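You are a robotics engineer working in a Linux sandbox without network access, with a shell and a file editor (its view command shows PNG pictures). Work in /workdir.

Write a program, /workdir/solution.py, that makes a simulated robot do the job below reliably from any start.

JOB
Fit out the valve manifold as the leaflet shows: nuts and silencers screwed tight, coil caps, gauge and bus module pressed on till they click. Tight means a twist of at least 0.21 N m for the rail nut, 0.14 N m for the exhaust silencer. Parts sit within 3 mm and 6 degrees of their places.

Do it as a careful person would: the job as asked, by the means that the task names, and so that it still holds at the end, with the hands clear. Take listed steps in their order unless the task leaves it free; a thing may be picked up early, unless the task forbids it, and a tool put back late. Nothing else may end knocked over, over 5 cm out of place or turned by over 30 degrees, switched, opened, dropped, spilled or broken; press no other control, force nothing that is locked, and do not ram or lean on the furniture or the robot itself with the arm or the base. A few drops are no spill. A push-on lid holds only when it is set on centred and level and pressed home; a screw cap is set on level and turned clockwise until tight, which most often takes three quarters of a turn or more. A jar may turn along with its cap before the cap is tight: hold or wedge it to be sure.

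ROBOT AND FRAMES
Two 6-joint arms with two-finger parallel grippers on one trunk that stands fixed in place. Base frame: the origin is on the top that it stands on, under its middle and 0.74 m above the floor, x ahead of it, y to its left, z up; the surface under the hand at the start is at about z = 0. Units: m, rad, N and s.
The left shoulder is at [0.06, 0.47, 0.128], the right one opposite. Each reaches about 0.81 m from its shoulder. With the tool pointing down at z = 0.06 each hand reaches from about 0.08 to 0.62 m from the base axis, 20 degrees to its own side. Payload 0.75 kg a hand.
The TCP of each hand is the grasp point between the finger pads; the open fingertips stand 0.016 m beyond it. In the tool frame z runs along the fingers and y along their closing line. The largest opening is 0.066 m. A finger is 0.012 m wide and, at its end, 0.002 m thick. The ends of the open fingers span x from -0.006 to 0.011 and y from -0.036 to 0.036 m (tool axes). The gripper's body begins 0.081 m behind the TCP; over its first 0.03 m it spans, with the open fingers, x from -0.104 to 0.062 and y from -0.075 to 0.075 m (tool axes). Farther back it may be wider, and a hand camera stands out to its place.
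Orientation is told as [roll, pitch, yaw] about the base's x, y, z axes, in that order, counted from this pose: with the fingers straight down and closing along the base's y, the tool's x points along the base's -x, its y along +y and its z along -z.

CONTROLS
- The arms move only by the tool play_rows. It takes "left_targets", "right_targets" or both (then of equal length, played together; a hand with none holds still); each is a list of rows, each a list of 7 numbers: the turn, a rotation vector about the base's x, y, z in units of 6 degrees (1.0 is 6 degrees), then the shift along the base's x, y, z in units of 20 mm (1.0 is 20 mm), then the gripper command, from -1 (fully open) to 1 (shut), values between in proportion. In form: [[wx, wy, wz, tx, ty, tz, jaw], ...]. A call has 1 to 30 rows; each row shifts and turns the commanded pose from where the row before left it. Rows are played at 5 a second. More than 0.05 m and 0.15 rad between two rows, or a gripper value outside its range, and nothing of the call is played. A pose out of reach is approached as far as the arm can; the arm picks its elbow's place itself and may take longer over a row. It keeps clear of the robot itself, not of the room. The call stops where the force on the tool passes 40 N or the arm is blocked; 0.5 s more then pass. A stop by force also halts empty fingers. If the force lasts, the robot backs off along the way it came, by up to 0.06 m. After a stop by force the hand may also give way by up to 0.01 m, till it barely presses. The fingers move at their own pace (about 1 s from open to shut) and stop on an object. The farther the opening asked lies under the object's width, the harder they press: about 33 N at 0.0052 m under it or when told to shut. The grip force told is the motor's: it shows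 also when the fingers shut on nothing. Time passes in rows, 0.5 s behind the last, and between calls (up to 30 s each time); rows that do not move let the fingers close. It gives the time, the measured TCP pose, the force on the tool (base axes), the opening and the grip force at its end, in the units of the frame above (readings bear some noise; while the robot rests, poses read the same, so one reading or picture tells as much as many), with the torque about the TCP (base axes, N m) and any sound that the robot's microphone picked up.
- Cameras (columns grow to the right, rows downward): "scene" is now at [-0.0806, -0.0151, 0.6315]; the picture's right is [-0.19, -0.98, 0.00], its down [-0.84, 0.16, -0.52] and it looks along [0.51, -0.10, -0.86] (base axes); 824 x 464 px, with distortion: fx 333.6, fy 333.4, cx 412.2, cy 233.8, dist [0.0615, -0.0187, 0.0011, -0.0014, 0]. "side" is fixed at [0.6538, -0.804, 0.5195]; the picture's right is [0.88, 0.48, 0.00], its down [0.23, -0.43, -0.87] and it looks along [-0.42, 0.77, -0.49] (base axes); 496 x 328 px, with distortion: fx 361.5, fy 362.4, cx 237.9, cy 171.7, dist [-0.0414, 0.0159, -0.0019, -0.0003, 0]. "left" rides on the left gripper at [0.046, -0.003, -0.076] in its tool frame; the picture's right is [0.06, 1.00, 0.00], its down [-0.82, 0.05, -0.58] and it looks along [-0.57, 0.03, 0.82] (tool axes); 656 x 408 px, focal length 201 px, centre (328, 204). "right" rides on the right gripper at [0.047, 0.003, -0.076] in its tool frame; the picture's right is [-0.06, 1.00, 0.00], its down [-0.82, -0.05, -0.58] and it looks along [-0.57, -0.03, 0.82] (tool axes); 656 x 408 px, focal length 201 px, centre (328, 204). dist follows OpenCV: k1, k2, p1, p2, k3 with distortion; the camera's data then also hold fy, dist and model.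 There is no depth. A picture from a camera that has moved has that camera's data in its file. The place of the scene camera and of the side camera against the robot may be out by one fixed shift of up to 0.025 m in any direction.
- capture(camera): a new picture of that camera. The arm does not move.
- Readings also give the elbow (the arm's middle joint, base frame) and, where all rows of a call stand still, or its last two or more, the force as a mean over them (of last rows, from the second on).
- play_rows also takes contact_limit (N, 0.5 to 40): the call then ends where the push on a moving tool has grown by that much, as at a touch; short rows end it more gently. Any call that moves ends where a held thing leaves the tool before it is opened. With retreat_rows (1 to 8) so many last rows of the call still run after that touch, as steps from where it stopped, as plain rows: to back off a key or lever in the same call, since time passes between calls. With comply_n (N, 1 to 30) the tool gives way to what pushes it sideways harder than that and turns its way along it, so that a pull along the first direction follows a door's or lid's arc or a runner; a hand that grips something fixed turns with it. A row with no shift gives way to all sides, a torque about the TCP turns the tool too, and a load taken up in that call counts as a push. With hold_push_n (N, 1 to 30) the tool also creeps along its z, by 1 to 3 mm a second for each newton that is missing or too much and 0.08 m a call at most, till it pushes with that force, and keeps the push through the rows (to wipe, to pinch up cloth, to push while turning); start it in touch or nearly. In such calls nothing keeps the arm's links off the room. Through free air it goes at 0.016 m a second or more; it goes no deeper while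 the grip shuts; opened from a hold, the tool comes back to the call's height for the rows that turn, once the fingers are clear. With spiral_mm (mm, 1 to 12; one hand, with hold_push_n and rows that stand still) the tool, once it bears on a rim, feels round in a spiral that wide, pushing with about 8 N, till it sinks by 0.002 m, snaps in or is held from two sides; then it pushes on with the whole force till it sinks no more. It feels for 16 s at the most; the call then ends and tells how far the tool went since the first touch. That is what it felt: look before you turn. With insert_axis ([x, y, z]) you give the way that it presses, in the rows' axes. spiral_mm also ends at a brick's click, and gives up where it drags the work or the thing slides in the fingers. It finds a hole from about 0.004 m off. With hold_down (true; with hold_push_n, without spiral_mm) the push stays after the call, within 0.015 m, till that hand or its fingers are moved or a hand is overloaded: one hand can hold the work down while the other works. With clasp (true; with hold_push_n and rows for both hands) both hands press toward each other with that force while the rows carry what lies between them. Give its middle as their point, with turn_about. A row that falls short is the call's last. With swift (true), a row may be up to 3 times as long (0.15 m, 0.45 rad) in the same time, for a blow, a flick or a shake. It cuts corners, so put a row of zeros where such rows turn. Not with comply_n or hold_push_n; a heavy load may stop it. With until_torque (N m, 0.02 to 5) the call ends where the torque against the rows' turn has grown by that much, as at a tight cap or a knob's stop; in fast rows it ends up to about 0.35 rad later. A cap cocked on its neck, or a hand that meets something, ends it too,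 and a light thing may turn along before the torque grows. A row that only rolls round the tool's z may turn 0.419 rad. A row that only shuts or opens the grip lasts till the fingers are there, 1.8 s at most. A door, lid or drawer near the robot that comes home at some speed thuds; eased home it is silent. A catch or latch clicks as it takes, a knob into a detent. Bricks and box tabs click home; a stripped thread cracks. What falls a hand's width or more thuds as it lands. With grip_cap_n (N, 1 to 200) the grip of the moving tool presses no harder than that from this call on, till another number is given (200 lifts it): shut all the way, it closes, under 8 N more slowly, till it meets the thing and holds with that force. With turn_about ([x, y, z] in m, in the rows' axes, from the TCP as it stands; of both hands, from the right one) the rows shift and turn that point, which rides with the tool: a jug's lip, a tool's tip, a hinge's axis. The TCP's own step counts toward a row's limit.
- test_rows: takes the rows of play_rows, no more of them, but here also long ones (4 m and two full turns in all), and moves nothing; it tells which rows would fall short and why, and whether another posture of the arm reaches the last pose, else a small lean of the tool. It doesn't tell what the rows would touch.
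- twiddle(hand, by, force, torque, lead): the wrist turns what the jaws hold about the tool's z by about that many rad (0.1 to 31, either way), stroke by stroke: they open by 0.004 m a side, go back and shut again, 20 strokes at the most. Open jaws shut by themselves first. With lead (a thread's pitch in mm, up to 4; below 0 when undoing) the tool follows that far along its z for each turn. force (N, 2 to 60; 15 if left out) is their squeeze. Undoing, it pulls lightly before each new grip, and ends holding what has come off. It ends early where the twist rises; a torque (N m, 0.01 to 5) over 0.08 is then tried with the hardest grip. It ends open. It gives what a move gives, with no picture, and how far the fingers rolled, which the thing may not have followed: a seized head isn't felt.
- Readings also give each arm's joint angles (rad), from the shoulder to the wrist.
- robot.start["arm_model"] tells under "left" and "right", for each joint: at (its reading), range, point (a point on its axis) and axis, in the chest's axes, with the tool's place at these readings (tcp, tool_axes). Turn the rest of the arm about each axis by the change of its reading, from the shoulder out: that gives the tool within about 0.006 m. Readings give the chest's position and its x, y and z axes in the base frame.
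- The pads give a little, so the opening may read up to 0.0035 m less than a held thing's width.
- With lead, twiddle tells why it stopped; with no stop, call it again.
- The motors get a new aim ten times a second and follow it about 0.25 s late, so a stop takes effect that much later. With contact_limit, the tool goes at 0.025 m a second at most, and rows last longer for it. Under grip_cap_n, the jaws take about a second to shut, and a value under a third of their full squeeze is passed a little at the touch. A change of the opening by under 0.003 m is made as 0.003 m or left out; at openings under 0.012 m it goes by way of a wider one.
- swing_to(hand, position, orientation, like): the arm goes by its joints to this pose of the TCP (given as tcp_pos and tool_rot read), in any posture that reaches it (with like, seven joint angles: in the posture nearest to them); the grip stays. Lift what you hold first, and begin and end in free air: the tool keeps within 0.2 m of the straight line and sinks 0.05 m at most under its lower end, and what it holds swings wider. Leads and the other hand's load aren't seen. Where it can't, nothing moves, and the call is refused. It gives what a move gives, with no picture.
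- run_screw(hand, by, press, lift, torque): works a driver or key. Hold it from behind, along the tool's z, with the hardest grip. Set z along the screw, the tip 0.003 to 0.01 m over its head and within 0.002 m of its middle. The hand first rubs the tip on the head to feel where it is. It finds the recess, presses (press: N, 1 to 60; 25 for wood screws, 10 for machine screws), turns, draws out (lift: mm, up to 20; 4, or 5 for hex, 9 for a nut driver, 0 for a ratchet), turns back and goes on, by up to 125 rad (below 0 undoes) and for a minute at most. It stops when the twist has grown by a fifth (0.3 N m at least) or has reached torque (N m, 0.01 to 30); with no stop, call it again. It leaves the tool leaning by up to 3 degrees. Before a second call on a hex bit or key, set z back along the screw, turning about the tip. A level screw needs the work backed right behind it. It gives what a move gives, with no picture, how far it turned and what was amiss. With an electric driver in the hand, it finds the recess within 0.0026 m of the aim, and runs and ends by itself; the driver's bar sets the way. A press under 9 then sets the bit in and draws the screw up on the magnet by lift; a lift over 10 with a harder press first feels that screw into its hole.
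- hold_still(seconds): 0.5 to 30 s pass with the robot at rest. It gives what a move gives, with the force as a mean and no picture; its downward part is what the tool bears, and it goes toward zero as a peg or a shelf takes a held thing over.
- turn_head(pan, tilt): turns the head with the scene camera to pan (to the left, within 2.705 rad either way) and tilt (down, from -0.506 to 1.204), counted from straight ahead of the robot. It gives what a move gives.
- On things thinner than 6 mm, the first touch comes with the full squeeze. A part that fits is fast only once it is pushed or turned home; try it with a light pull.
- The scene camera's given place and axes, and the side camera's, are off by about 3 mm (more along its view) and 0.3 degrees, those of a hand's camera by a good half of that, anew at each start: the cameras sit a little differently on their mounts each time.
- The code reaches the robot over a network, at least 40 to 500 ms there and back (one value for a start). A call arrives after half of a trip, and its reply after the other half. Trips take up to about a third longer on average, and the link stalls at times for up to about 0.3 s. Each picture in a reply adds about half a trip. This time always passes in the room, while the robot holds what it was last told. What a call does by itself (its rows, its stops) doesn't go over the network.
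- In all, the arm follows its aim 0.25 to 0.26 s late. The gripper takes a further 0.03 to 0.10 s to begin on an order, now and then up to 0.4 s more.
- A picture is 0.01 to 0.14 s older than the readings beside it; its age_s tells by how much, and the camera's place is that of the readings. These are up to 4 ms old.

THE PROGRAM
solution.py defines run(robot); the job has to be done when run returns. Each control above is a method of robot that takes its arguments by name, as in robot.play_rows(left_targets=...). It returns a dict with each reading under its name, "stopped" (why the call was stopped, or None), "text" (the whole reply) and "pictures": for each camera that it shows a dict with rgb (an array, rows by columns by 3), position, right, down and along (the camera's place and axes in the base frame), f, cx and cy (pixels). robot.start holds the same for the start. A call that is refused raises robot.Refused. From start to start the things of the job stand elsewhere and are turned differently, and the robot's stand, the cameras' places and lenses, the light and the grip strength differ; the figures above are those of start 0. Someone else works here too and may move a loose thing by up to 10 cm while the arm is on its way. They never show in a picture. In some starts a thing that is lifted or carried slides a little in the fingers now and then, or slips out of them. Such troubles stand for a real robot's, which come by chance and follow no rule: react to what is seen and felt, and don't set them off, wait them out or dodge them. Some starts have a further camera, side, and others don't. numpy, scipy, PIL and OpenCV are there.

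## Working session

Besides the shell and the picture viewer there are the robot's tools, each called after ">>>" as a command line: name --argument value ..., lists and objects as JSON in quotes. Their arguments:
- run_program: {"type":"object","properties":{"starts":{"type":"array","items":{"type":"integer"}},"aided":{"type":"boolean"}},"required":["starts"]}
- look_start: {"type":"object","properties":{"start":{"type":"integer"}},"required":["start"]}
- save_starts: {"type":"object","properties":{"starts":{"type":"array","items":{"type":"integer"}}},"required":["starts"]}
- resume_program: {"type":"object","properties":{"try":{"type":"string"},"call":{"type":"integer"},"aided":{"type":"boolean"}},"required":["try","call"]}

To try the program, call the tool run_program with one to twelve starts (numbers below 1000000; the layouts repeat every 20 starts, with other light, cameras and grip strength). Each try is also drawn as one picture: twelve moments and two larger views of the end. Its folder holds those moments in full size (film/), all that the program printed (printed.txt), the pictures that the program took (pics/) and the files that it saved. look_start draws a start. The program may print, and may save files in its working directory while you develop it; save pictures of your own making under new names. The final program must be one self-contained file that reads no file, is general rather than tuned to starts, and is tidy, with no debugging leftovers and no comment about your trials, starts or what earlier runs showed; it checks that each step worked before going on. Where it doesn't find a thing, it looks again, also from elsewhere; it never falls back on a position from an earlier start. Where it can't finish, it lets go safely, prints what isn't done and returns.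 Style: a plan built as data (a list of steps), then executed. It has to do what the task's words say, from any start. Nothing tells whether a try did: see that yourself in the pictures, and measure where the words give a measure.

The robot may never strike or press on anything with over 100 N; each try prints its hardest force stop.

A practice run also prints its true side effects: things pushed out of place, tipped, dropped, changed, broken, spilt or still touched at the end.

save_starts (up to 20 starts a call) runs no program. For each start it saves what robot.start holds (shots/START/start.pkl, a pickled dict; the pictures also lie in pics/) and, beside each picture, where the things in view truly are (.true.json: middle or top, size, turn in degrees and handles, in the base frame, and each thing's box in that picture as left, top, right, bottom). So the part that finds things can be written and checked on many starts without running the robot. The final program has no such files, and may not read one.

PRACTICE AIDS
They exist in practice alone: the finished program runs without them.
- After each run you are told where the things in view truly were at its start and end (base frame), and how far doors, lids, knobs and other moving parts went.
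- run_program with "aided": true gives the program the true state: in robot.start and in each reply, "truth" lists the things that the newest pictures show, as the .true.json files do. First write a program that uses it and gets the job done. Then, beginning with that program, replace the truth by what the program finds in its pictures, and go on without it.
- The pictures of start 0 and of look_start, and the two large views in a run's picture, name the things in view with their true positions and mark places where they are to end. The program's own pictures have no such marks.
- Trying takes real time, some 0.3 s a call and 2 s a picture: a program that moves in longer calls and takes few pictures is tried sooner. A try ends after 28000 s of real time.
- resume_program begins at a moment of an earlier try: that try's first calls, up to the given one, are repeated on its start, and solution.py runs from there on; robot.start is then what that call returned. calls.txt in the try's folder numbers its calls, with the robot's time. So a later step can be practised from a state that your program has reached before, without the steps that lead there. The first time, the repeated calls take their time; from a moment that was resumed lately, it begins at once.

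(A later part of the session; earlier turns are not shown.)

```bash
cd /workdir && cat src/a_geometry.py src/e_arm.py
```

```text
"""Fits out the valve manifold as its leaflet shows.

The arms' readings are too coarse for the fits, so the hand cameras guide every grasp and every
insertion: models of the manifold and the parts are matched to the edges in each picture.
PLAN, at the end, lists the steps; run() carries them out and checks each before the next.
"""
import os; os.environ["OMP_NUM_THREADS"] = os.environ["OPENBLAS_NUM_THREADS"] = "1"  # DEV
import itertools
from collections import Counter
from dataclasses import dataclass, replace
from functools import cached_property

import cv2
import numpy as np
from scipy.spatial import ConvexHull

cv2.setNumThreads(1)

# ------------------------------------------------------------------------------------ geometry

MM = 1e-3
DEG = np.pi / 180
UP = np.array([0.0, 0.0, 1.0])
DOWNWARD = np.diag([-1.0, 1.0, -1.0])
norm = np.linalg.norm


def unit(v):
    return v / np.maximum(norm(v, axis=-1, keepdims=True), 1e-12)


def rot(vector):
    return cv2.Rodrigues(np.array(vector, float))[0]


def rotvec(R):
    axis = np.array([R[2, 1] - R[1, 2], R[0, 2] - R[2, 0], R[1, 0] - R[0, 1]]) / 2
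    cosine = (np.trace(R[:3, :3]) - 1) / 2
    if cosine < -0.99:
        return cv2.Rodrigues(np.array(R[:3, :3]))[0].ravel()
    return unit(axis) * np.arctan2(norm(axis), cosine)


def rot_x(a):
    return rot([a, 0, 0])


def rot_y(a):
    return rot([0, a, 0])


def rot_z(a):
    return rot([0, 0, a])


def rot_between(a, b):
    """The least turn that takes direction a to direction b."""
    axis = np.cross(a, b)
    return rot(unit(axis) * np.arctan2(norm(axis), np.dot(a, b)))


def pose(R=np.eye(3), p=(0, 0, 0)):
    T = np.eye(4)
    T[:3, :3], T[:3, 3] = R, p
    return T


def shift(x=0.0, y=0.0, z=0.0):
    return pose(p=(x, y, z))


def inverse(T):
    return pose(T[:3, :3].T, -T[:3, :3].T @ T[:3, 3])


def apply(T, points):
    return np.asarray(points) @ T[:3, :3].T + T[:3, 3]


def nudge(twist, centre):
    """The motion that turns by twist[:3] about centre and shifts by twist[3:]."""
    R = rot(twist[:3])
    return pose(R, centre - R @ centre + twist[3:])


def twist_between(A, B):
    """The twist about A's origin that takes pose A to pose B."""
    return np.r_[rotvec(B[:3, :3] @ A[:3, :3].T), B[:3, 3] - A[:3, 3]]


def blend(A, B, share):
    return nudge(share * twist_between(A, B), A[:3, 3]) @ A


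def heading(T):
    return np.arctan2(T[1, 0] - T[0, 1], T[0, 0] + T[1, 1])


def lean(T):
    return np.arccos(np.clip(T[2, 2], -1, 1))


def wrap(angle, period=2 * np.pi):
    return (angle + period / 2) % period - period / 2


# ---------------------------------------------------------------------------------------- arms

SHOULDERS = {"left": np.array([0.06, 0.47, 0.128]), "right": np.array([0.06, -0.47, 0.128])}
UPPER_ARM, FOREARM, HAND, BEND = 0.30585, 0.30002, 0.1997, 0.19596
WIDEST, FINGERTIP = 0.066, 0.0165


class Trouble(Exception):
    """Something didn't work out; the text says what."""


def forward(shoulder, q):
    """The tool's pose at the joint angles q."""
    swivel = rot_z(q[0])
    upper, fore = q[1] + BEND, q[1] + q[2]
    wrist = [UPPER_ARM * np.sin(upper) + FOREARM * np.sin(fore), 0,
             UPPER_ARM * np.cos(upper) + FOREARM * np.cos(fore)]
    R = swivel @ rot_y(fore) @ rot_z(q[3]) @ rot_y(q[4]) @ rot_z(q[5])
    return pose(R, shoulder + swivel @ wrist + HAND * R[:, 2])


def backward(shoulder, T):
    """The joint angles for a tool pose, or for an array of them; too far a pose gets a straight arm."""
    wrist = T[..., :3, 3] - HAND * T[..., :3, 2] - shoulder
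    x, y, z = np.moveaxis(wrist, -1, 0)
    cosine = (x * x + y * y + z * z - UPPER_ARM ** 2 - FOREARM ** 2) / (2 * UPPER_ARM * FOREARM)
    elbow, swivel = np.arccos(np.clip(cosine, -1, 1)), np.arctan2(y, x)
    upper = (np.arctan2(np.hypot(x, y), z)
             - np.arctan2(FOREARM * np.sin(elbow), UPPER_ARM + FOREARM * np.cos(elbow)))
    c1, s1, c2, s2 = (f(a)[..., None] for a in (swivel, upper + elbow) for f in (np.cos, np.sin))
    out, aside = c1 * T[..., 0, :3] + s1 * T[..., 1, :3], c1 * T[..., 1, :3] - s1 * T[..., 0, :3]
    under, ahead = c2 * out - s2 * T[..., 2, :3], s2 * out + c2 * T[..., 2, :3]
    return np.stack([swivel, upper - BEND, elbow + BEND, np.arctan2(aside[..., 2], under[..., 2]),
                     np.arccos(np.clip(ahead[..., 2], -1, 1)),
                     np.arctan2(ahead[..., 1], -ahead[..., 0])], -1)


def straight(A, B, step=0.03):
    """Poses from A to B in a line, a row apart."""
    twist = twist_between(A, B)
    count = int(max(norm(twist[3:]) / step, norm(twist[:3]) / 0.12)) + 1
    return [blend(A, B, (k + 1) / count) for k in range(count)]


class Arm:
    """One arm. Its methods take and give true tool poses, not those that the motors report.

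    errors holds what makes the two differ: the joints' offsets, the tilt and shift of the
    mounting, the links' bending, and the tilt and shift of the hand's camera.
    """

    ERROR_SPREADS = np.repeat([0.02, 0.06, 0.025, 0.04, 0.005, 0.002, 0.008, 0.003, 0.0015],
                              [3, 1, 1, 1, 3, 3, 4, 3, 3])
    STIFFNESS = np.array([43, 265, 227, 10.4, 37, 10.4])

    def __init__(self, robot, name):
        self.robot, self.name, self.shoulder = robot, name, SHOULDERS[name]
        self.errors = np.zeros(len(self.ERROR_SPREADS))
        self.clicks, self.bloom = 0, BLOOM
        self.read(robot.start)
        self.nominal_mount = inverse(self.reading) @ camera_pose(robot.start["pictures"][name])
        self.drag, self.trim = np.zeros(6), np.zeros(6)
        self.aim = forward(self.shoulder, self.joints + self.lead(self.joints))
        self.jaw = WIDEST
        self.load, self.hold, self.dropped = None, None, None
        self.elbow_room = 0.09

    def read(self, reply):
        roll, pitch, yaw = reply[f"{self.name}_tool_rot"]
        self.reading = pose(rot_z(yaw) @ rot_y(pitch) @ rot_x(roll) @ DOWNWARD,
                            reply[f"{self.name}_tcp_pos"])
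        self.joints = backward(self.shoulder, self.reading)
        self.opening = reply[f"{self.name}_opening"]
        self.force = np.array(reply[f"{self.name}_contact_force"])
        self.twist = reply[f"{self.name}_ft_torque"][2]
        heard = str(reply.get("heard"))
        self.clicks += heard.count("snap") + heard.count("click") - heard.count("pop")
        self.reply = reply

    @staticmethod
    def offsets(q, errors):
        upper, fore, hand = np.sin([q[1] + BEND, q[1] + q[2], q[1] + q[2] + q[4]])
        return errors[:6] + [0, errors[12] * upper + errors[13] * fore, errors[14] * fore,
                             0, errors[15] * hand, 0]

    def tool_at(self, q, errors):
        return (nudge(errors[6:12], self.shoulder)
                @ forward(self.shoulder, q + self.offsets(q, errors)))

    def mount_at(self, errors):
        return self.nominal_mount @ nudge(errors[16:], np.zeros(3))

    @property
    def tool(self):
        return self.tool_at(self.joints, self.errors)

    @property
    def mount(self):
        return self.mount_at(self.errors)

    def body(self):
        """The arm's shapes with their poses."""
        q = self.joints + self.errors[:6]
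        upper = pose(rot_z(q[0]) @ rot_y(q[1]), self.shoulder)
        fore = upper @ pose(rot_y(q[2]), UPPER_ARM * rot_y(BEND)[:, 2])
        return list(zip(LINKS, (upper, fore, self.tool))) + fingers(self.tool, self.opening)

    def joints_for(self, T):
        q = backward(self.shoulder, inverse(nudge(self.errors[6:12], self.shoulder)) @ T)
        return q - self.offsets(q - self.errors[:6], self.errors)

    def lead(self, q):
        """How far the motors must aim past q to get there against weight and friction."""
        upper, fore, hand = np.sin([q[1] + BEND, q[1] + q[2], q[1] + q[2] + q[4]])
        sag = [0, 12 + 18 * upper, 17 * fore - 9, -14 * np.sin(q[3]) * np.sin(q[4]),
               5 * hand - 1.5, 0]
        friction = np.array([2.3, 13.5 + 10 * upper, 7.5, 3.0, 4.5, 3.0])
        return (friction * self.drag - sag) * 1e-3 + self.trim

    def give(self, q):
        """How far the joints give way to each newton with which the tool pushes down."""
        heights = np.array([forward(self.shoulder, q + step)[2, 3] for step in 1e-4 * np.eye(7, 6)])
        return (heights[6] - heights[:6]) / 1e-4 / self.STIFFNESS

    def row(self, twist=np.zeros(6)):
        return [*(twist / np.repeat([6 * DEG, 0.02], 3)).tolist(), float(1 - 2 * self.jaw / WIDEST)]

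    def rows_to(self, q, push=0.0):
        """The rows that take the joints to q, and push down with some newtons if held there."""
        aim = forward(self.shoulder, q + self.lead(q) + (push and push * self.give(q)))
        twist, self.aim = twist_between(self.aim, aim), aim
        count = int(max(norm(twist[:3]) / 0.148, norm(twist[3:]) / 0.049)) + 1
        return [self.row(twist / count)] * count

    def play(self, rows, **options):
        """Plays some rows; tells whether they ran to their end."""
        self.read(self.robot.play_rows(**{f"{self.name}_targets": rows}, **options))
        trace(self, rows, options)  # DEV
        short = "out of reach" in self.reply["text"]
        if short or "is now the measured one" in self.reply["text"]:
            self.aim = self.reading
        if self.load and ("left the tool" in self.reply["text"] or self.opening < 6 * MM):
            self.load, self.dropped = None, self.load
            raise Trouble(f"the {self.dropped.kind.name} slipped out of the fingers")
        return not (short or self.reply["stopped"])

    def follow(self, path, free=True, push=0.0):
        """Moves along a path of poses. In free air, the arm learns from where it ends up."""
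        rows, course = [], self.joints
        for q in map(self.joints_for, path):
            self.drag, course = np.clip(0.4 * self.drag + (q - course) / 2e-3, -1, 1), q
            rows += self.rows_to(q, push)
        long, rows = len(rows) > 3, rows + [self.row()] * 3
        if not all(self.play(rows[first:first + 30]) for first in range(0, len(rows), 30)):
            return False
        if free:
            miss = twist_between(self.tool, path[-1]) / np.r_[12, 12, 20, 1.8, 1.8, 4] / MM
            gain = 0.85 if long or norm(miss) > 1 else 0.35
            self.trim = np.clip(self.trim + gain * (course - self.joints), -0.025, 0.025)
        return True

    def move(self, T, step=0.03, **options):
        return self.follow(straight(self.tool, T, step), **options)

    def settle(self, T, within=0.6 * MM, tries=4):
        """Moves to a pose till the tool is that near to it, seen from above."""
        for _ in range(tries):
            miss = twist_between(self.tool, T)
            if max(norm(miss[3:5]), abs(miss[5]) / 3, norm(miss[:3]) * 0.04) < within:
                return True
            self.move(T)
        return False

    def strain(self, T):
        """How awkward a tool pose, or each of an array, is for the arm; over 1 is out of bounds."""
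        swivel, shoulder, elbow, _, wrist, roll = np.moveaxis(backward(self.shoulder, T), -1, 0)
        outward = -np.sin(swivel) * np.sign(self.shoulder[1])
        radius = norm(T[..., :2, 3] - HAND * T[..., :2, 2] - self.shoulder[:2], axis=-1)
        nearness = [(0.75 - elbow) / 0.3, (0.25 - radius) / 0.06, (wrist - 1.95) / 0.17,
                    (0.6 - wrist) / 0.3, (np.abs(roll) - 2.6) / 0.22,
                    1 + (-0.3 * np.sin(shoulder) * outward - self.elbow_room) / 0.04,
                    (np.abs(swivel) - 1.9) / 0.4]
        return np.maximum(np.max(nearness, axis=0), 0)

    def eased(self, T):
        """The pose, leant toward or away from the shoulder as far as it takes to reach it well."""
        axis = unit(np.cross(UP, T[:3, 3] - self.shoulder))
        angles = np.arange(-50, 51, 2) * DEG
        poses = np.array([pose(rot(axis * a) @ T[:3, :3], T[:3, 3]) for a in angles])
        return poses[np.argmin(np.maximum(self.strain(poses), 0.9) + 0.3 * np.abs(angles))]

    def viewpoint(self, target, distance, roll, tilt=(0, 0)):
        """A tool pose from which the camera sees a target clear of the fingers."""
        swivel = np.arctan2(*(target - self.shoulder)[1::-1])
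        R = rot_z(swivel) @ rot([tilt[1], -tilt[0], 0]) @ DOWNWARD @ rot_z(roll)
        return pose(R, target - R @ (distance * rot_y(-14 * DEG)[:, 2] + self.mount[:3, 3]))

    def sweep(self, A, B, inset=0.0):
        """Poses from A to B with every joint turning evenly, drawn in by inset, and not dipping."""
        a, b = backward(self.shoulder, A), backward(self.shoulder, B)
        path = [A]
        for share in np.linspace(0, 1, 161):
            T = forward(self.shoulder, a + share * (b - a))
            T[:2, 3] -= inset * np.sin(np.pi * share) * unit(T[:2, 3] - self.shoulder[:2])
            T[2, 3] = max(T[2, 3], min(A[2, 3], B[2, 3]))
            twist = twist_between(path[-1], T)
            if norm(twist[:3]) > 0.115 or norm(twist[3:]) > 0.036:
                path.append(T)
        return path[1:] + [B]

    def route(self, start, goal, height, inset=0.0):
        """A path that rises to a height, crosses over and comes down."""
        over = [T if T[2, 3] >= height else self.eased(shift(z=height - T[2, 3]) @ T)
                for T in (start, goal)]
        return straight(start, over[0]) + self.sweep(*over, inset) + straight(over[1], goal)

    def roll(self, angle, step=0.4, **options):
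        """Rolls the tool about its own axis."""
        count, twist = int(abs(angle) / step) + 1, np.r_[self.aim[:3, 2] * angle, 0, 0, 0]
        self.aim = nudge(twist, self.aim[:3, 3]) @ self.aim
        self.drag[5] = np.sign(angle)
        return self.play([self.row(twist / count)] * count, **options)

    def relax(self):
        """Takes all push off the tool where it is."""
        self.drag[:] = 0
        self.play(self.rows_to(self.joints))

    def set_jaw(self, opening):
        self.jaw = float(np.clip(opening, 0, WIDEST))
        self.play([self.row()])

    def picture(self, placed):
        data = self.robot.capture(camera=self.name)["pictures"][self.name]
        log('  crept', (camera_pose(data) - self.reading @ self.nominal_mount)[:3, 3] / MM)  # DEV
        self.joints = backward(self.shoulder, camera_pose(data) @ inverse(self.nominal_mount))
        own = fingers(inverse(self.mount), self.opening)
        return Picture(data, self.tool @ self.mount, own, placed, self.bloom)


class Calibration:
    """Fits the arms' errors and the manifold's place to the views that the hands had of it."""

    PLACE_FREEDOM = np.diag([0, 0, 0.3 * DEG, 0.012, 0.012, 0.002])[:, 2:]
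    SCATTER = np.diag([0.05 * DEG] * 3 + [0.2 * MM] * 3) ** 2

    def __init__(self, arms, rough):
        self.arms, self.rough, self.manifold = arms, rough, rough
        self.size = len(Arm.ERROR_SPREADS)
        self.state = np.zeros(2 * self.size + self.PLACE_FREEDOM.shape[1])
        self.covariance = np.eye(len(self.state))
        self.views = []

    def slots(self, arm):
        first = self.arms.index(arm) * self.size
        return np.r_[first:first + self.size, 2 * self.size:len(self.state)]

    def place(self, values):
        return nudge(self.PLACE_FREEDOM @ values, self.rough[:3, 3]) @ self.rough

    def expected(self, arm, q, values):
        """The pose against the manifold of a frame that rides with the camera, near the TCP."""
        errors = values[:self.size] * Arm.ERROR_SPREADS
        return (inverse(self.place(values[self.size:])) @ arm.tool_at(q, errors)
                @ arm.mount_at(errors) @ inverse(arm.nominal_mount))

    def linearised(self, arm, q):
        values = self.state[self.slots(arm)]
        T = self.expected(arm, q, values)
        slopes = [twist_between(T, self.expected(arm, q, values + step)) / 1e-3
                  for step in np.eye(len(values)) * 1e-3]
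        return values, T, np.array(slopes).T

    def freedom(self, arm):
        """The twists about the TCP by which the arm's camera is now in doubt."""
        slopes = np.kron(np.eye(2), self.manifold[:3, :3]) @ self.linearised(arm, arm.joints)[2]
        covariance = self.covariance[np.ix_(self.slots(arm), self.slots(arm))]
        return np.linalg.cholesky(4 * slopes @ covariance @ slopes.T + 12 * self.SCATTER)

    def add(self, arm, camera, doubt):
        """Takes in that the arm's camera was seen to be at a pose, with a covariance."""
        turn = np.kron(np.eye(2), self.manifold[:3, :3])
        seen = inverse(self.manifold) @ camera @ inverse(arm.nominal_mount)
        weight = np.linalg.inv(2 * turn.T @ doubt @ turn + self.SCATTER)
        self.views.append([arm, arm.joints, seen, weight, self.linearised(arm, arm.joints)])
        for _ in range(3):
            self.refit()
        self.manifold = self.place(self.state[2 * self.size:])
        for each in self.arms:
            each.errors = self.state[self.slots(each)][:self.size] * Arm.ERROR_SPREADS

    def refit(self):
        information, gradient = np.eye(len(self.state)), -self.state
        for view in self.views:
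            arm, q, seen, weight, (values, _, _) = view
            slots = self.slots(arm)
            if norm(self.state[slots] - values) > 0.5:
                view[-1] = self.linearised(arm, q)
            values, expected, slopes = view[-1]
            miss = twist_between(expected, seen) - slopes @ (self.state[slots] - values)
            if view is not self.views[-1]:
                weight = weight / (1 + miss @ weight @ miss / 25)
            information[np.ix_(slots, slots)] += slopes.T @ weight @ slopes
            gradient[slots] += slopes.T @ weight @ miss
        self.covariance = np.linalg.inv(information)
        self.state = self.state + self.covariance @ gradient
```

```bash
cd /workdir && cat src/b_solids.py src/c_shapes.py
```

```text
# -------------------------------------------------------------------------------------- solids

# Each colour's mean and spread in (red over green, blue over green, brightness), as logarithms
# against the colour of the table; the first two level off for strong colours.
PALETTE = {
    "table": ((0.0, -0.03, -0.25), (0.035, 0.055, 0.36)),
    "metal": ((-0.06, 0.12, -0.3), (0.04, 0.055, 0.45)),
    "white": ((-0.045, 0.06, -0.4), (0.05, 0.07, 0.47)),
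    "slate": ((-0.04, 0.09, -0.85), (0.045, 0.1, 0.34)),
    "black": ((-0.04, 0.01, -1.72), (0.11, 0.18, 0.45)),
    "red": ((0.52, -0.04, -1.0), (0.15, 0.14, 0.45)),
    "blue": ((-0.32, 0.38, -0.85), (0.15, 0.09, 0.45)),
    "green": ((-0.42, -0.26, -1.0), (0.15, 0.14, 0.5)),
    "brass": ((0.1, -0.48, -0.65), (0.05, 0.15, 0.42)),
    "yellow": ((0.065, -0.54, -0.42), (0.05, 0.15, 0.4)),
}
COLOUR = {name: index for index, name in enumerate(PALETTE)}
MAX_FACES = 26


class Solid:
    """The convex hull of some corners (given in mm), with points spread along its edges.

    tracked tells how much its edges count in a picture, from not at all to fully.
    """

    def __init__(self, corners, colour, spacing=1.6, tracked=1.0):
        self.corners = np.array(corners, float) * MM
        self.colour = COLOUR[colour]
        self.middle = (self.corners.min(0) + self.corners.max(0)) / 2
        self.radius = norm(self.corners - self.middle, axis=1).max()
        hull = ConvexHull(self.corners)
        _, first, face = np.unique(hull.equations.round(5) + 0.0, axis=0, return_index=True,
                                   return_inverse=True)
        face = face.ravel()
        self.planes = hull.equations[first]
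        self.edges = np.zeros((0, 4, 3))
        for a, neighbours in enumerate(hull.neighbors if tracked else []):
            for opposite, b in enumerate(neighbours):
                if face[a] < face[b]:
                    start, end = self.corners[np.delete(hull.simplices[a], opposite)]
                    self.add_edge(start, end, self.planes[[face[a], face[b]], :3], spacing * MM)
        self.edges[:, 1] *= tracked

    def add_edge(self, start, end, normals, spacing):
        """Each row of edges holds a point, the stretch it stands for and both faces' normals."""
        length = norm(end - start)
        if length > 0.75 * MM:
            count = max(1, round(length / spacing))
            step = (end - start) / count
            rows = [[start + (k + 0.5) * step, step, *normals] for k in range(count)]
            self.edges = np.concatenate([self.edges, rows])


def block(x, y, z, colour, cut=0.0, **options):
    """A box over the ranges x, y and z; cut takes off its upright corners."""
    outline = {(a + da * dx, b + db * dy) for a, da in zip(x, (cut, -cut))
               for b, db in zip(y, (cut, -cut)) for dx, dy in ((1, 0), (0, 1))}
    return Solid([(*xy, h) for xy in sorted(outline) for h in z], colour, **options)


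def drum(radius, z, colour, at=(0, 0), sides=24, top=None, **options):
    """An upright cylinder or cone; with six sides, radius is half the width across the flats."""
    angles = (np.arange(sides) + 0.5) * 2 * np.pi / sides
    stretch = np.cos(np.pi / sides) ** (-1 if sides == 6 else -2 / 3)
    ring = np.c_[np.cos(angles), np.sin(angles)] * stretch
    rings = zip((radius, top or radius), z)
    return Solid([(*(at + r * xy), h) for r, h in rings for xy in ring], colour, **options)


def both(half, middle=0.0):
    return middle - half, middle + half


class Shape:
    """A rigid thing made of solids, packed into arrays."""

    def __init__(self, *solids):
        self.solids = solids
        self.planes = np.array([np.resize(s.planes, (MAX_FACES, 4)) for s in solids])
        self.middles = np.array([s.middle for s in solids])
        self.radii = np.array([s.radius for s in solids])
        self.colours = np.array([s.colour for s in solids])
        self.corners = np.concatenate([s.corners for s in solids])
        self.edges = np.concatenate([s.edges for s in solids])
        self.sharp = np.einsum("ij,ij->i", self.edges[:, 2], self.edges[:, 3]) < 0.3
        self.low, self.high = self.corners.min(0), self.corners.max(0)
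        self.middle = (self.low + self.high) / 2
        self.radius = norm(self.corners - self.middle, axis=1).max()

    def edges_facing(self, eye):
        """Indices of the outline and the creases that face an eye in the shape's frame."""
        view = eye - self.edges[:, 0]
        a, b = (np.einsum("ij,ij->i", view, self.edges[:, k]) > 0 for k in (2, 3))
        return np.flatnonzero((a != b) | (a & self.sharp))

    def distance(self, points):
        """A lower bound on how far each point, in the shape's frame, lies outside it."""
        heights = self.planes[:, :, :3] @ points.T + self.planes[:, :, 3:]
        return heights.max(1).min(0)


def gap_to(points, placed, margins=0.0, enough=0.05):
    """How near any of the points comes to any of the (shape, pose) pairs, up to enough."""
    gap, margins = enough, np.broadcast_to(margins, len(points))
    for shape, T in placed:
        local = (points - T[:3, 3]) @ T[:3, :3]
        outside = np.maximum(shape.low - local, local - shape.high).max(1)
        near = outside - margins < gap
        if near.any():
            gap = min(gap, (shape.distance(local[near]) - margins[near]).min())
    return gap


def cast(placed, eye, rays):
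    """Where unit rays from eye first meet one of the (shape, pose) pairs.

    Gives each ray's range, colour, face normal and index into placed (-1 for none).
    """
    normals, gaps, middles = [], [], []
    for shape, T in placed:
        normals.append(shape.planes[:, :, :3] @ T[:3, :3].T)
        gaps.append(shape.planes[:, :, 3] + normals[-1] @ (eye - T[:3, 3]))
        middles.append(apply(T, shape.middles) - eye)
    normals, gaps, middles = (np.concatenate(a).astype("f4") for a in (normals, gaps, middles))
    radii = np.concatenate([shape.radii for shape, _ in placed])
    colours = np.concatenate([shape.colours for shape, _ in placed])
    owners = np.concatenate([[k] * len(shape.radii) for k, (shape, _) in enumerate(placed)])
    rays = rays.astype("f4")
    tangent = (middles ** 2).sum(1) - radii ** 2
    ray, solid = np.nonzero(rays @ middles.T > np.where(tangent > 0, np.abs(tangent) ** 0.5, -9))
    slope = (normals[solid] @ rays[ray, :, None])[:, :, 0]
    reach = -gaps[solid] / np.where(slope == 0, 1e-12, slope)
    entries = np.where(slope < 0, reach, -np.inf)
    face = entries.argmax(1)
    entry = entries[np.arange(len(face)), face]
    hits = np.flatnonzero((entry > 0) & (entry < np.where(slope >= 0, reach, np.inf).min(1)))
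    hits = hits[np.argsort(-entry[hits])]
    ranges, normal = np.full(len(rays), np.inf), np.tile(UP, (len(rays), 1))
    colour, owner = np.full(len(rays), COLOUR["table"]), np.full(len(rays), -1)
    ranges[ray[hits]] = entry[hits]
    normal[ray[hits]] = normals[solid[hits], face[hits]]
    colour[ray[hits]] = colours[solid[hits]]
    owner[ray[hits]] = owners[solid[hits]]
    return ranges, colour, normal, owner


# -------------------------------------------------------------------------------------- shapes

# The manifold's frame: x runs from station 1 to station 6, y to the back, z up from the table.
STATIONS = [(34 * k - 85, -24) for k in range(6)]
STUDS = [(-122, -37), (122, -37)]
PORTS = [(-22, 38), (45, 38), (110, 38)]
CONNECTOR = (-100, 38)
RACK_HOLES = [(227.3, 61.5), (287.2, 61.5), (355, 61.5)]
DECK, RACK_TOP = 28, 14


def manifold_shape():
    def above(low, high):
        return DECK + low, DECK + high

    solids = [block(both(145), (-72, 74), (8, DECK), "metal", spacing=4),
              block(both(163.3), (-72, 74), (0, 8), "slate", cut=3, tracked=0),
              block(both(16.8, CONNECTOR[0]), both(6.8, CONNECTOR[1]), above(0, 7.7), "black")]
    for x, y in STATIONS:
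        solids += [block(both(9.2, x), both(24.65, y), above(0, 0.4), "black", cut=1.2, spacing=2.5),
                   block(both(2.5, x), both(15, y), above(0, 5), "metal", tracked=0),
                   block(both(6, x), (-83, -72), (12, 24), "brass", tracked=0)]
    for at in STUDS:
        solids += [drum(6, above(0, 31.5), "metal", at, sides=6, tracked=0),
                   drum(4, above(31.5, 58), "metal", at, sides=8, tracked=0)]
    solids += [drum(5.3, above(0, 0.05), "black", at, sides=16) for at in PORTS]
    return Shape(*solids)


def leaflet_shape():
    """The leaflet on its stand, with its two darkest pictures; the origin is mid lower edge."""
    def slab(outline, colour, depths):
        corners = np.array([(*xy, depth) for xy in outline for depth in depths])
        return Solid(corners @ rot_x(60 * DEG).T, colour, spacing=6)

    return Shape(slab(itertools.product(both(211), (0, 302)), "white", (-3, 0)),
                 slab(itertools.product((58, 197), (15, 81)), "slate", (0, 0.2)),
                 slab([(-94, 41), (25, 12), (46, 50), (-70, 74)], "slate", (0, 0.2)),
                 Solid([(x, *yz) for x in both(205) for yz in ((6, 0), (153, 255), (200, 0))],
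                       "white", tracked=0))


MANIFOLD, LEAFLET = manifold_shape(), leaflet_shape()
RACK = Shape(block((200.3, 386), (38.5, 84.4), (0, RACK_TOP), "slate", cut=2, spacing=3),
             *(drum(5.8, (RACK_TOP, RACK_TOP + 0.05), "black", at, sides=12) for at in RACK_HOLES))
TRUNK = Shape(drum(52, (0, 35), "slate", sides=12), drum(34, (35, 95), "slate", sides=12),
              Solid([(x - z / 4, y, z) for x in both(17, 16) for y in both(17) for z in (95, 500)],
                    "slate"),
              *(solid for y in (-470, 470) for solid in (
                  drum(104, (0, 22), "black", (60, y), sides=8),
                  drum(68, (22, 85), "black", (60, y), sides=8),
                  block((-142, 0), both(52, y), (0, 50), "black"))))
# The arm's links, each with z along it from its own joint; the hand's is in the tool frame.
LINKS = [Shape(block(both(35), both(55), (-45, 80), "black"),
               block(both(20), both(22), (80, 270), "black"),
               block((-28, 85), both(55), (262, 330), "black")),
         Shape(block(both(28), both(55), (-25, 70), "black"),
               block(both(32), both(32), (70, 330), "black")),
         Shape(block((-40, 72), both(75), (-125, -79), "black"),
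               block((-45, 60), both(36), (-215, -125), "black"))]


def finger_shape(side):
    """One finger in the tool frame, with the gripper shut."""
    def piece(*levels):
        return Solid([(x, side * y, z) for z, xs, ys in levels for x in xs for y in ys], "black",
                     tracked=0)

    return Shape(piece((16.5, (-5, 6.2), (0, 1.5)), (-44, (-28, 18.5), (5.8, 26.2))),
                 piece((-38, (-25, 17), (5.3, 24)), (-44, (-29, 23), (6, 26.5)),
                       (-49, (-31, 25.3), (6.5, 26.5)), (-55, (-29, 23.6), (7, 26.5)),
                       (-59, (-22, 18), (7, 26.5))),
                 piece((-58, (-21, 17.3), (7, 26.5)), (-81, (-21, 17.3), (7, 26.5))))


FINGERS = {side: finger_shape(side) for side in (-1, 1)}


def fingers(tool, opening):
    return [(shape, tool @ shift(y=side * opening / 2)) for side, shape in FINGERS.items()]


def hand_points():
    """Points all over the gripper, the side of the jaw that each moves with, and its margin."""
    points = []
    for z in (16.5, 11, 5, -2, -10, -20, -32, -44, -60):
        share = min((16.5 - z) / 60.5, 1)
        xs = np.linspace(-4.5 - 25 * share, 6 + 15 * share, 3 + int(3.9 * share))
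        points += [(x, side * y, z, side, 4 * share) for x in xs for side in (-1, 1)
                   for y in (5.8 * share, 1.8 + 23 * share)]
    points += [(x, y, -81, 0, 10) for x in np.linspace(-104, 62, 8) for y in np.linspace(-75, 75, 7)]
    points += [(x, y, z, 0, 10) for z in (-115, -160) for x in (-104, -20, 70) for y in (-75, 0, 75)]
    points = np.array(points, float)
    return points[:, :3] * MM, np.outer(points[:, 3], [0, 0.5, 0]), points[:, 4] * MM


HAND_POINTS, HAND_SIDES, HAND_MARGINS = hand_points()


@dataclass(eq=False)
class Kind:
    """A kind of part; its frame stands on the middle of its underside.

    folds is how often a full turn about z brings it onto itself, and 24 stands for round.
    grips lists where the pads may go, as (place, closing axis, width, dislike), in mm.
    falls lists the turns about x and y, in degrees, in which it can lie when it isn't upright.
    stem is the length of a stem that keeps it from standing anywhere but in a hole.
    """
    name: str
    count: int
    colour: str
    shape: Shape
    folds: int
    grips: list
    falls: tuple
    stem: float = 0.0

    @cached_property
    def rests(self):
        """Its poses on a level top, upright first, with its main colour over the origin."""
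        main = next(s.middle for s in self.shape.solids if s.colour == COLOUR[self.colour])
        turns = [rot_x(a * DEG) @ rot_y(b * DEG) for a, b in ((0, 0), *self.falls)]
        return [pose(R, [*-(R @ main)[:2], -(self.shape.corners @ R[2]).min()])
                for R in turns]

    def twins(self, T):
        return np.array([T @ pose(rot_z(2 * np.pi * k / self.folds)) for k in range(self.folds)])


ROUND = 24
ANY_FACE = ((0, 90), (0, -90), (90, 0), (-90, 0), (0, 180))


def valve_kind(colour, count):
    shape = Shape(block(both(10), (-26, 4), (0, 33.8), colour),
                  block(both(10), (4, 26), (0, 8.8), colour),
                  block(both(10), (4, 25.9), (8.8, 29.9), "white"),
                  block(both(4.2), both(4.2, 15), (29.9, 38), "brass"))
    grips = [((0, 0, 21), "x", 20, 0), ((0, -13, 21), "x", 20, 0.3), ((0, 13, 20), "x", 20, 0.4),
             ((0, 0, 19), "y", 52, 0.8)]
    return Kind(f"{colour} valve", count, colour, shape, 1, grips, ANY_FACE)


BLUE_VALVE, GREEN_VALVE = valve_kind("blue", 3), valve_kind("green", 2)
PLATE = Kind("blanking plate", 1, "red",
             Shape(block(both(10), both(26), (0, 8.8), "red"),
                   block(both(9.9), (-24, -2.5), (8.8, 34), "red")),
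             1, [((0, -11, 21), "x", 20, 0), ((0, -13, 23), "y", 21.5, 0.8)], ANY_FACE)
RAIL = Kind("clamp rail", 1, "metal",
            Shape(block(both(134), both(9), (0, 11.8), "metal", spacing=3),
                  *(drum(4.6, (11.8, 11.85), "black", (x, 0), sides=12) for x in both(122))),
            2, [((x, 0, 10.5), "y", 18, abs(x) / 50) for x in (0, -25, 25, -50, 50)], ((90, 0),))
NUT = Kind("rail nut", 2, "red",
           Shape(drum(13.9, (5.2, 16), "red"), drum(4.1, (16, 16.05), "black", sides=12),
                 drum(8.5, (0, 5.2), "red", sides=12, tracked=0)),
           ROUND, [((0, 0, 11.5), "any", 28, 0)], ((0, 90),))
SILENCER = Kind("exhaust silencer", 2, "brass",
                Shape(drum(4.5, (0, 9), "brass", sides=12, tracked=0),
                      drum(11.7, (9, 21), "brass", sides=12, tracked=0.3),
                      drum(10.6, (21, 45), "brass", top=9.57), drum(9.55, (45, 47), "brass", top=8)),
                ROUND, [((0, 0, 31), "any", 20.5, 0)], ((0, 92),), 9 * MM)
BUS_MODULE = Kind("bus module", 1, "yellow",
                  Shape(block(both(27.05), both(20.2), (0, 36.1), "yellow", cut=1.5),
                        *(solid for x in both(14.55) for solid in (
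                            drum(6.2, (36.1, 44.4), "yellow", (x, 0), sides=12, tracked=0),
                            drum(6.2, (44.4, 44.45), "metal", (x, 0), sides=12),
                            drum(4.1, (44.4, 44.55), "black", (x, 0), sides=12)))),
                  2, [((0, 0, 21), "y", 40, 0), ((0, 0, 21), "x", 54, 0.4)], ANY_FACE[::2])
GAUGE = Kind("gauge", 1, "black",
             Shape(drum(4.5, (0, 10), "brass", sides=12, tracked=0),
                   drum(9.5, (10, 19.8), "brass", sides=12, tracked=0),
                   drum(20.5, (19.8, 37), "black"), drum(18.55, (37, 37.5), "white")),
             ROUND, [((0, 0, 28), "any", 41, 0)], ((0, 51), (0, 90), (0, 180)), 10 * MM)
CAP = Kind("coil cap", 5, "black",
           Shape(block(both(9), both(9), (0, 24.6), "black"),
                 drum(2.9, (24.6, 25.1), "yellow", sides=12)),
           4, [((0, 0, 15), axis, 18, 0) for axis in "xy"], ((0, 90), (0, 180)))
KINDS = [BUS_MODULE, BLUE_VALVE, GREEN_VALVE, PLATE, NUT, SILENCER, GAUGE, CAP, RAIL]
```

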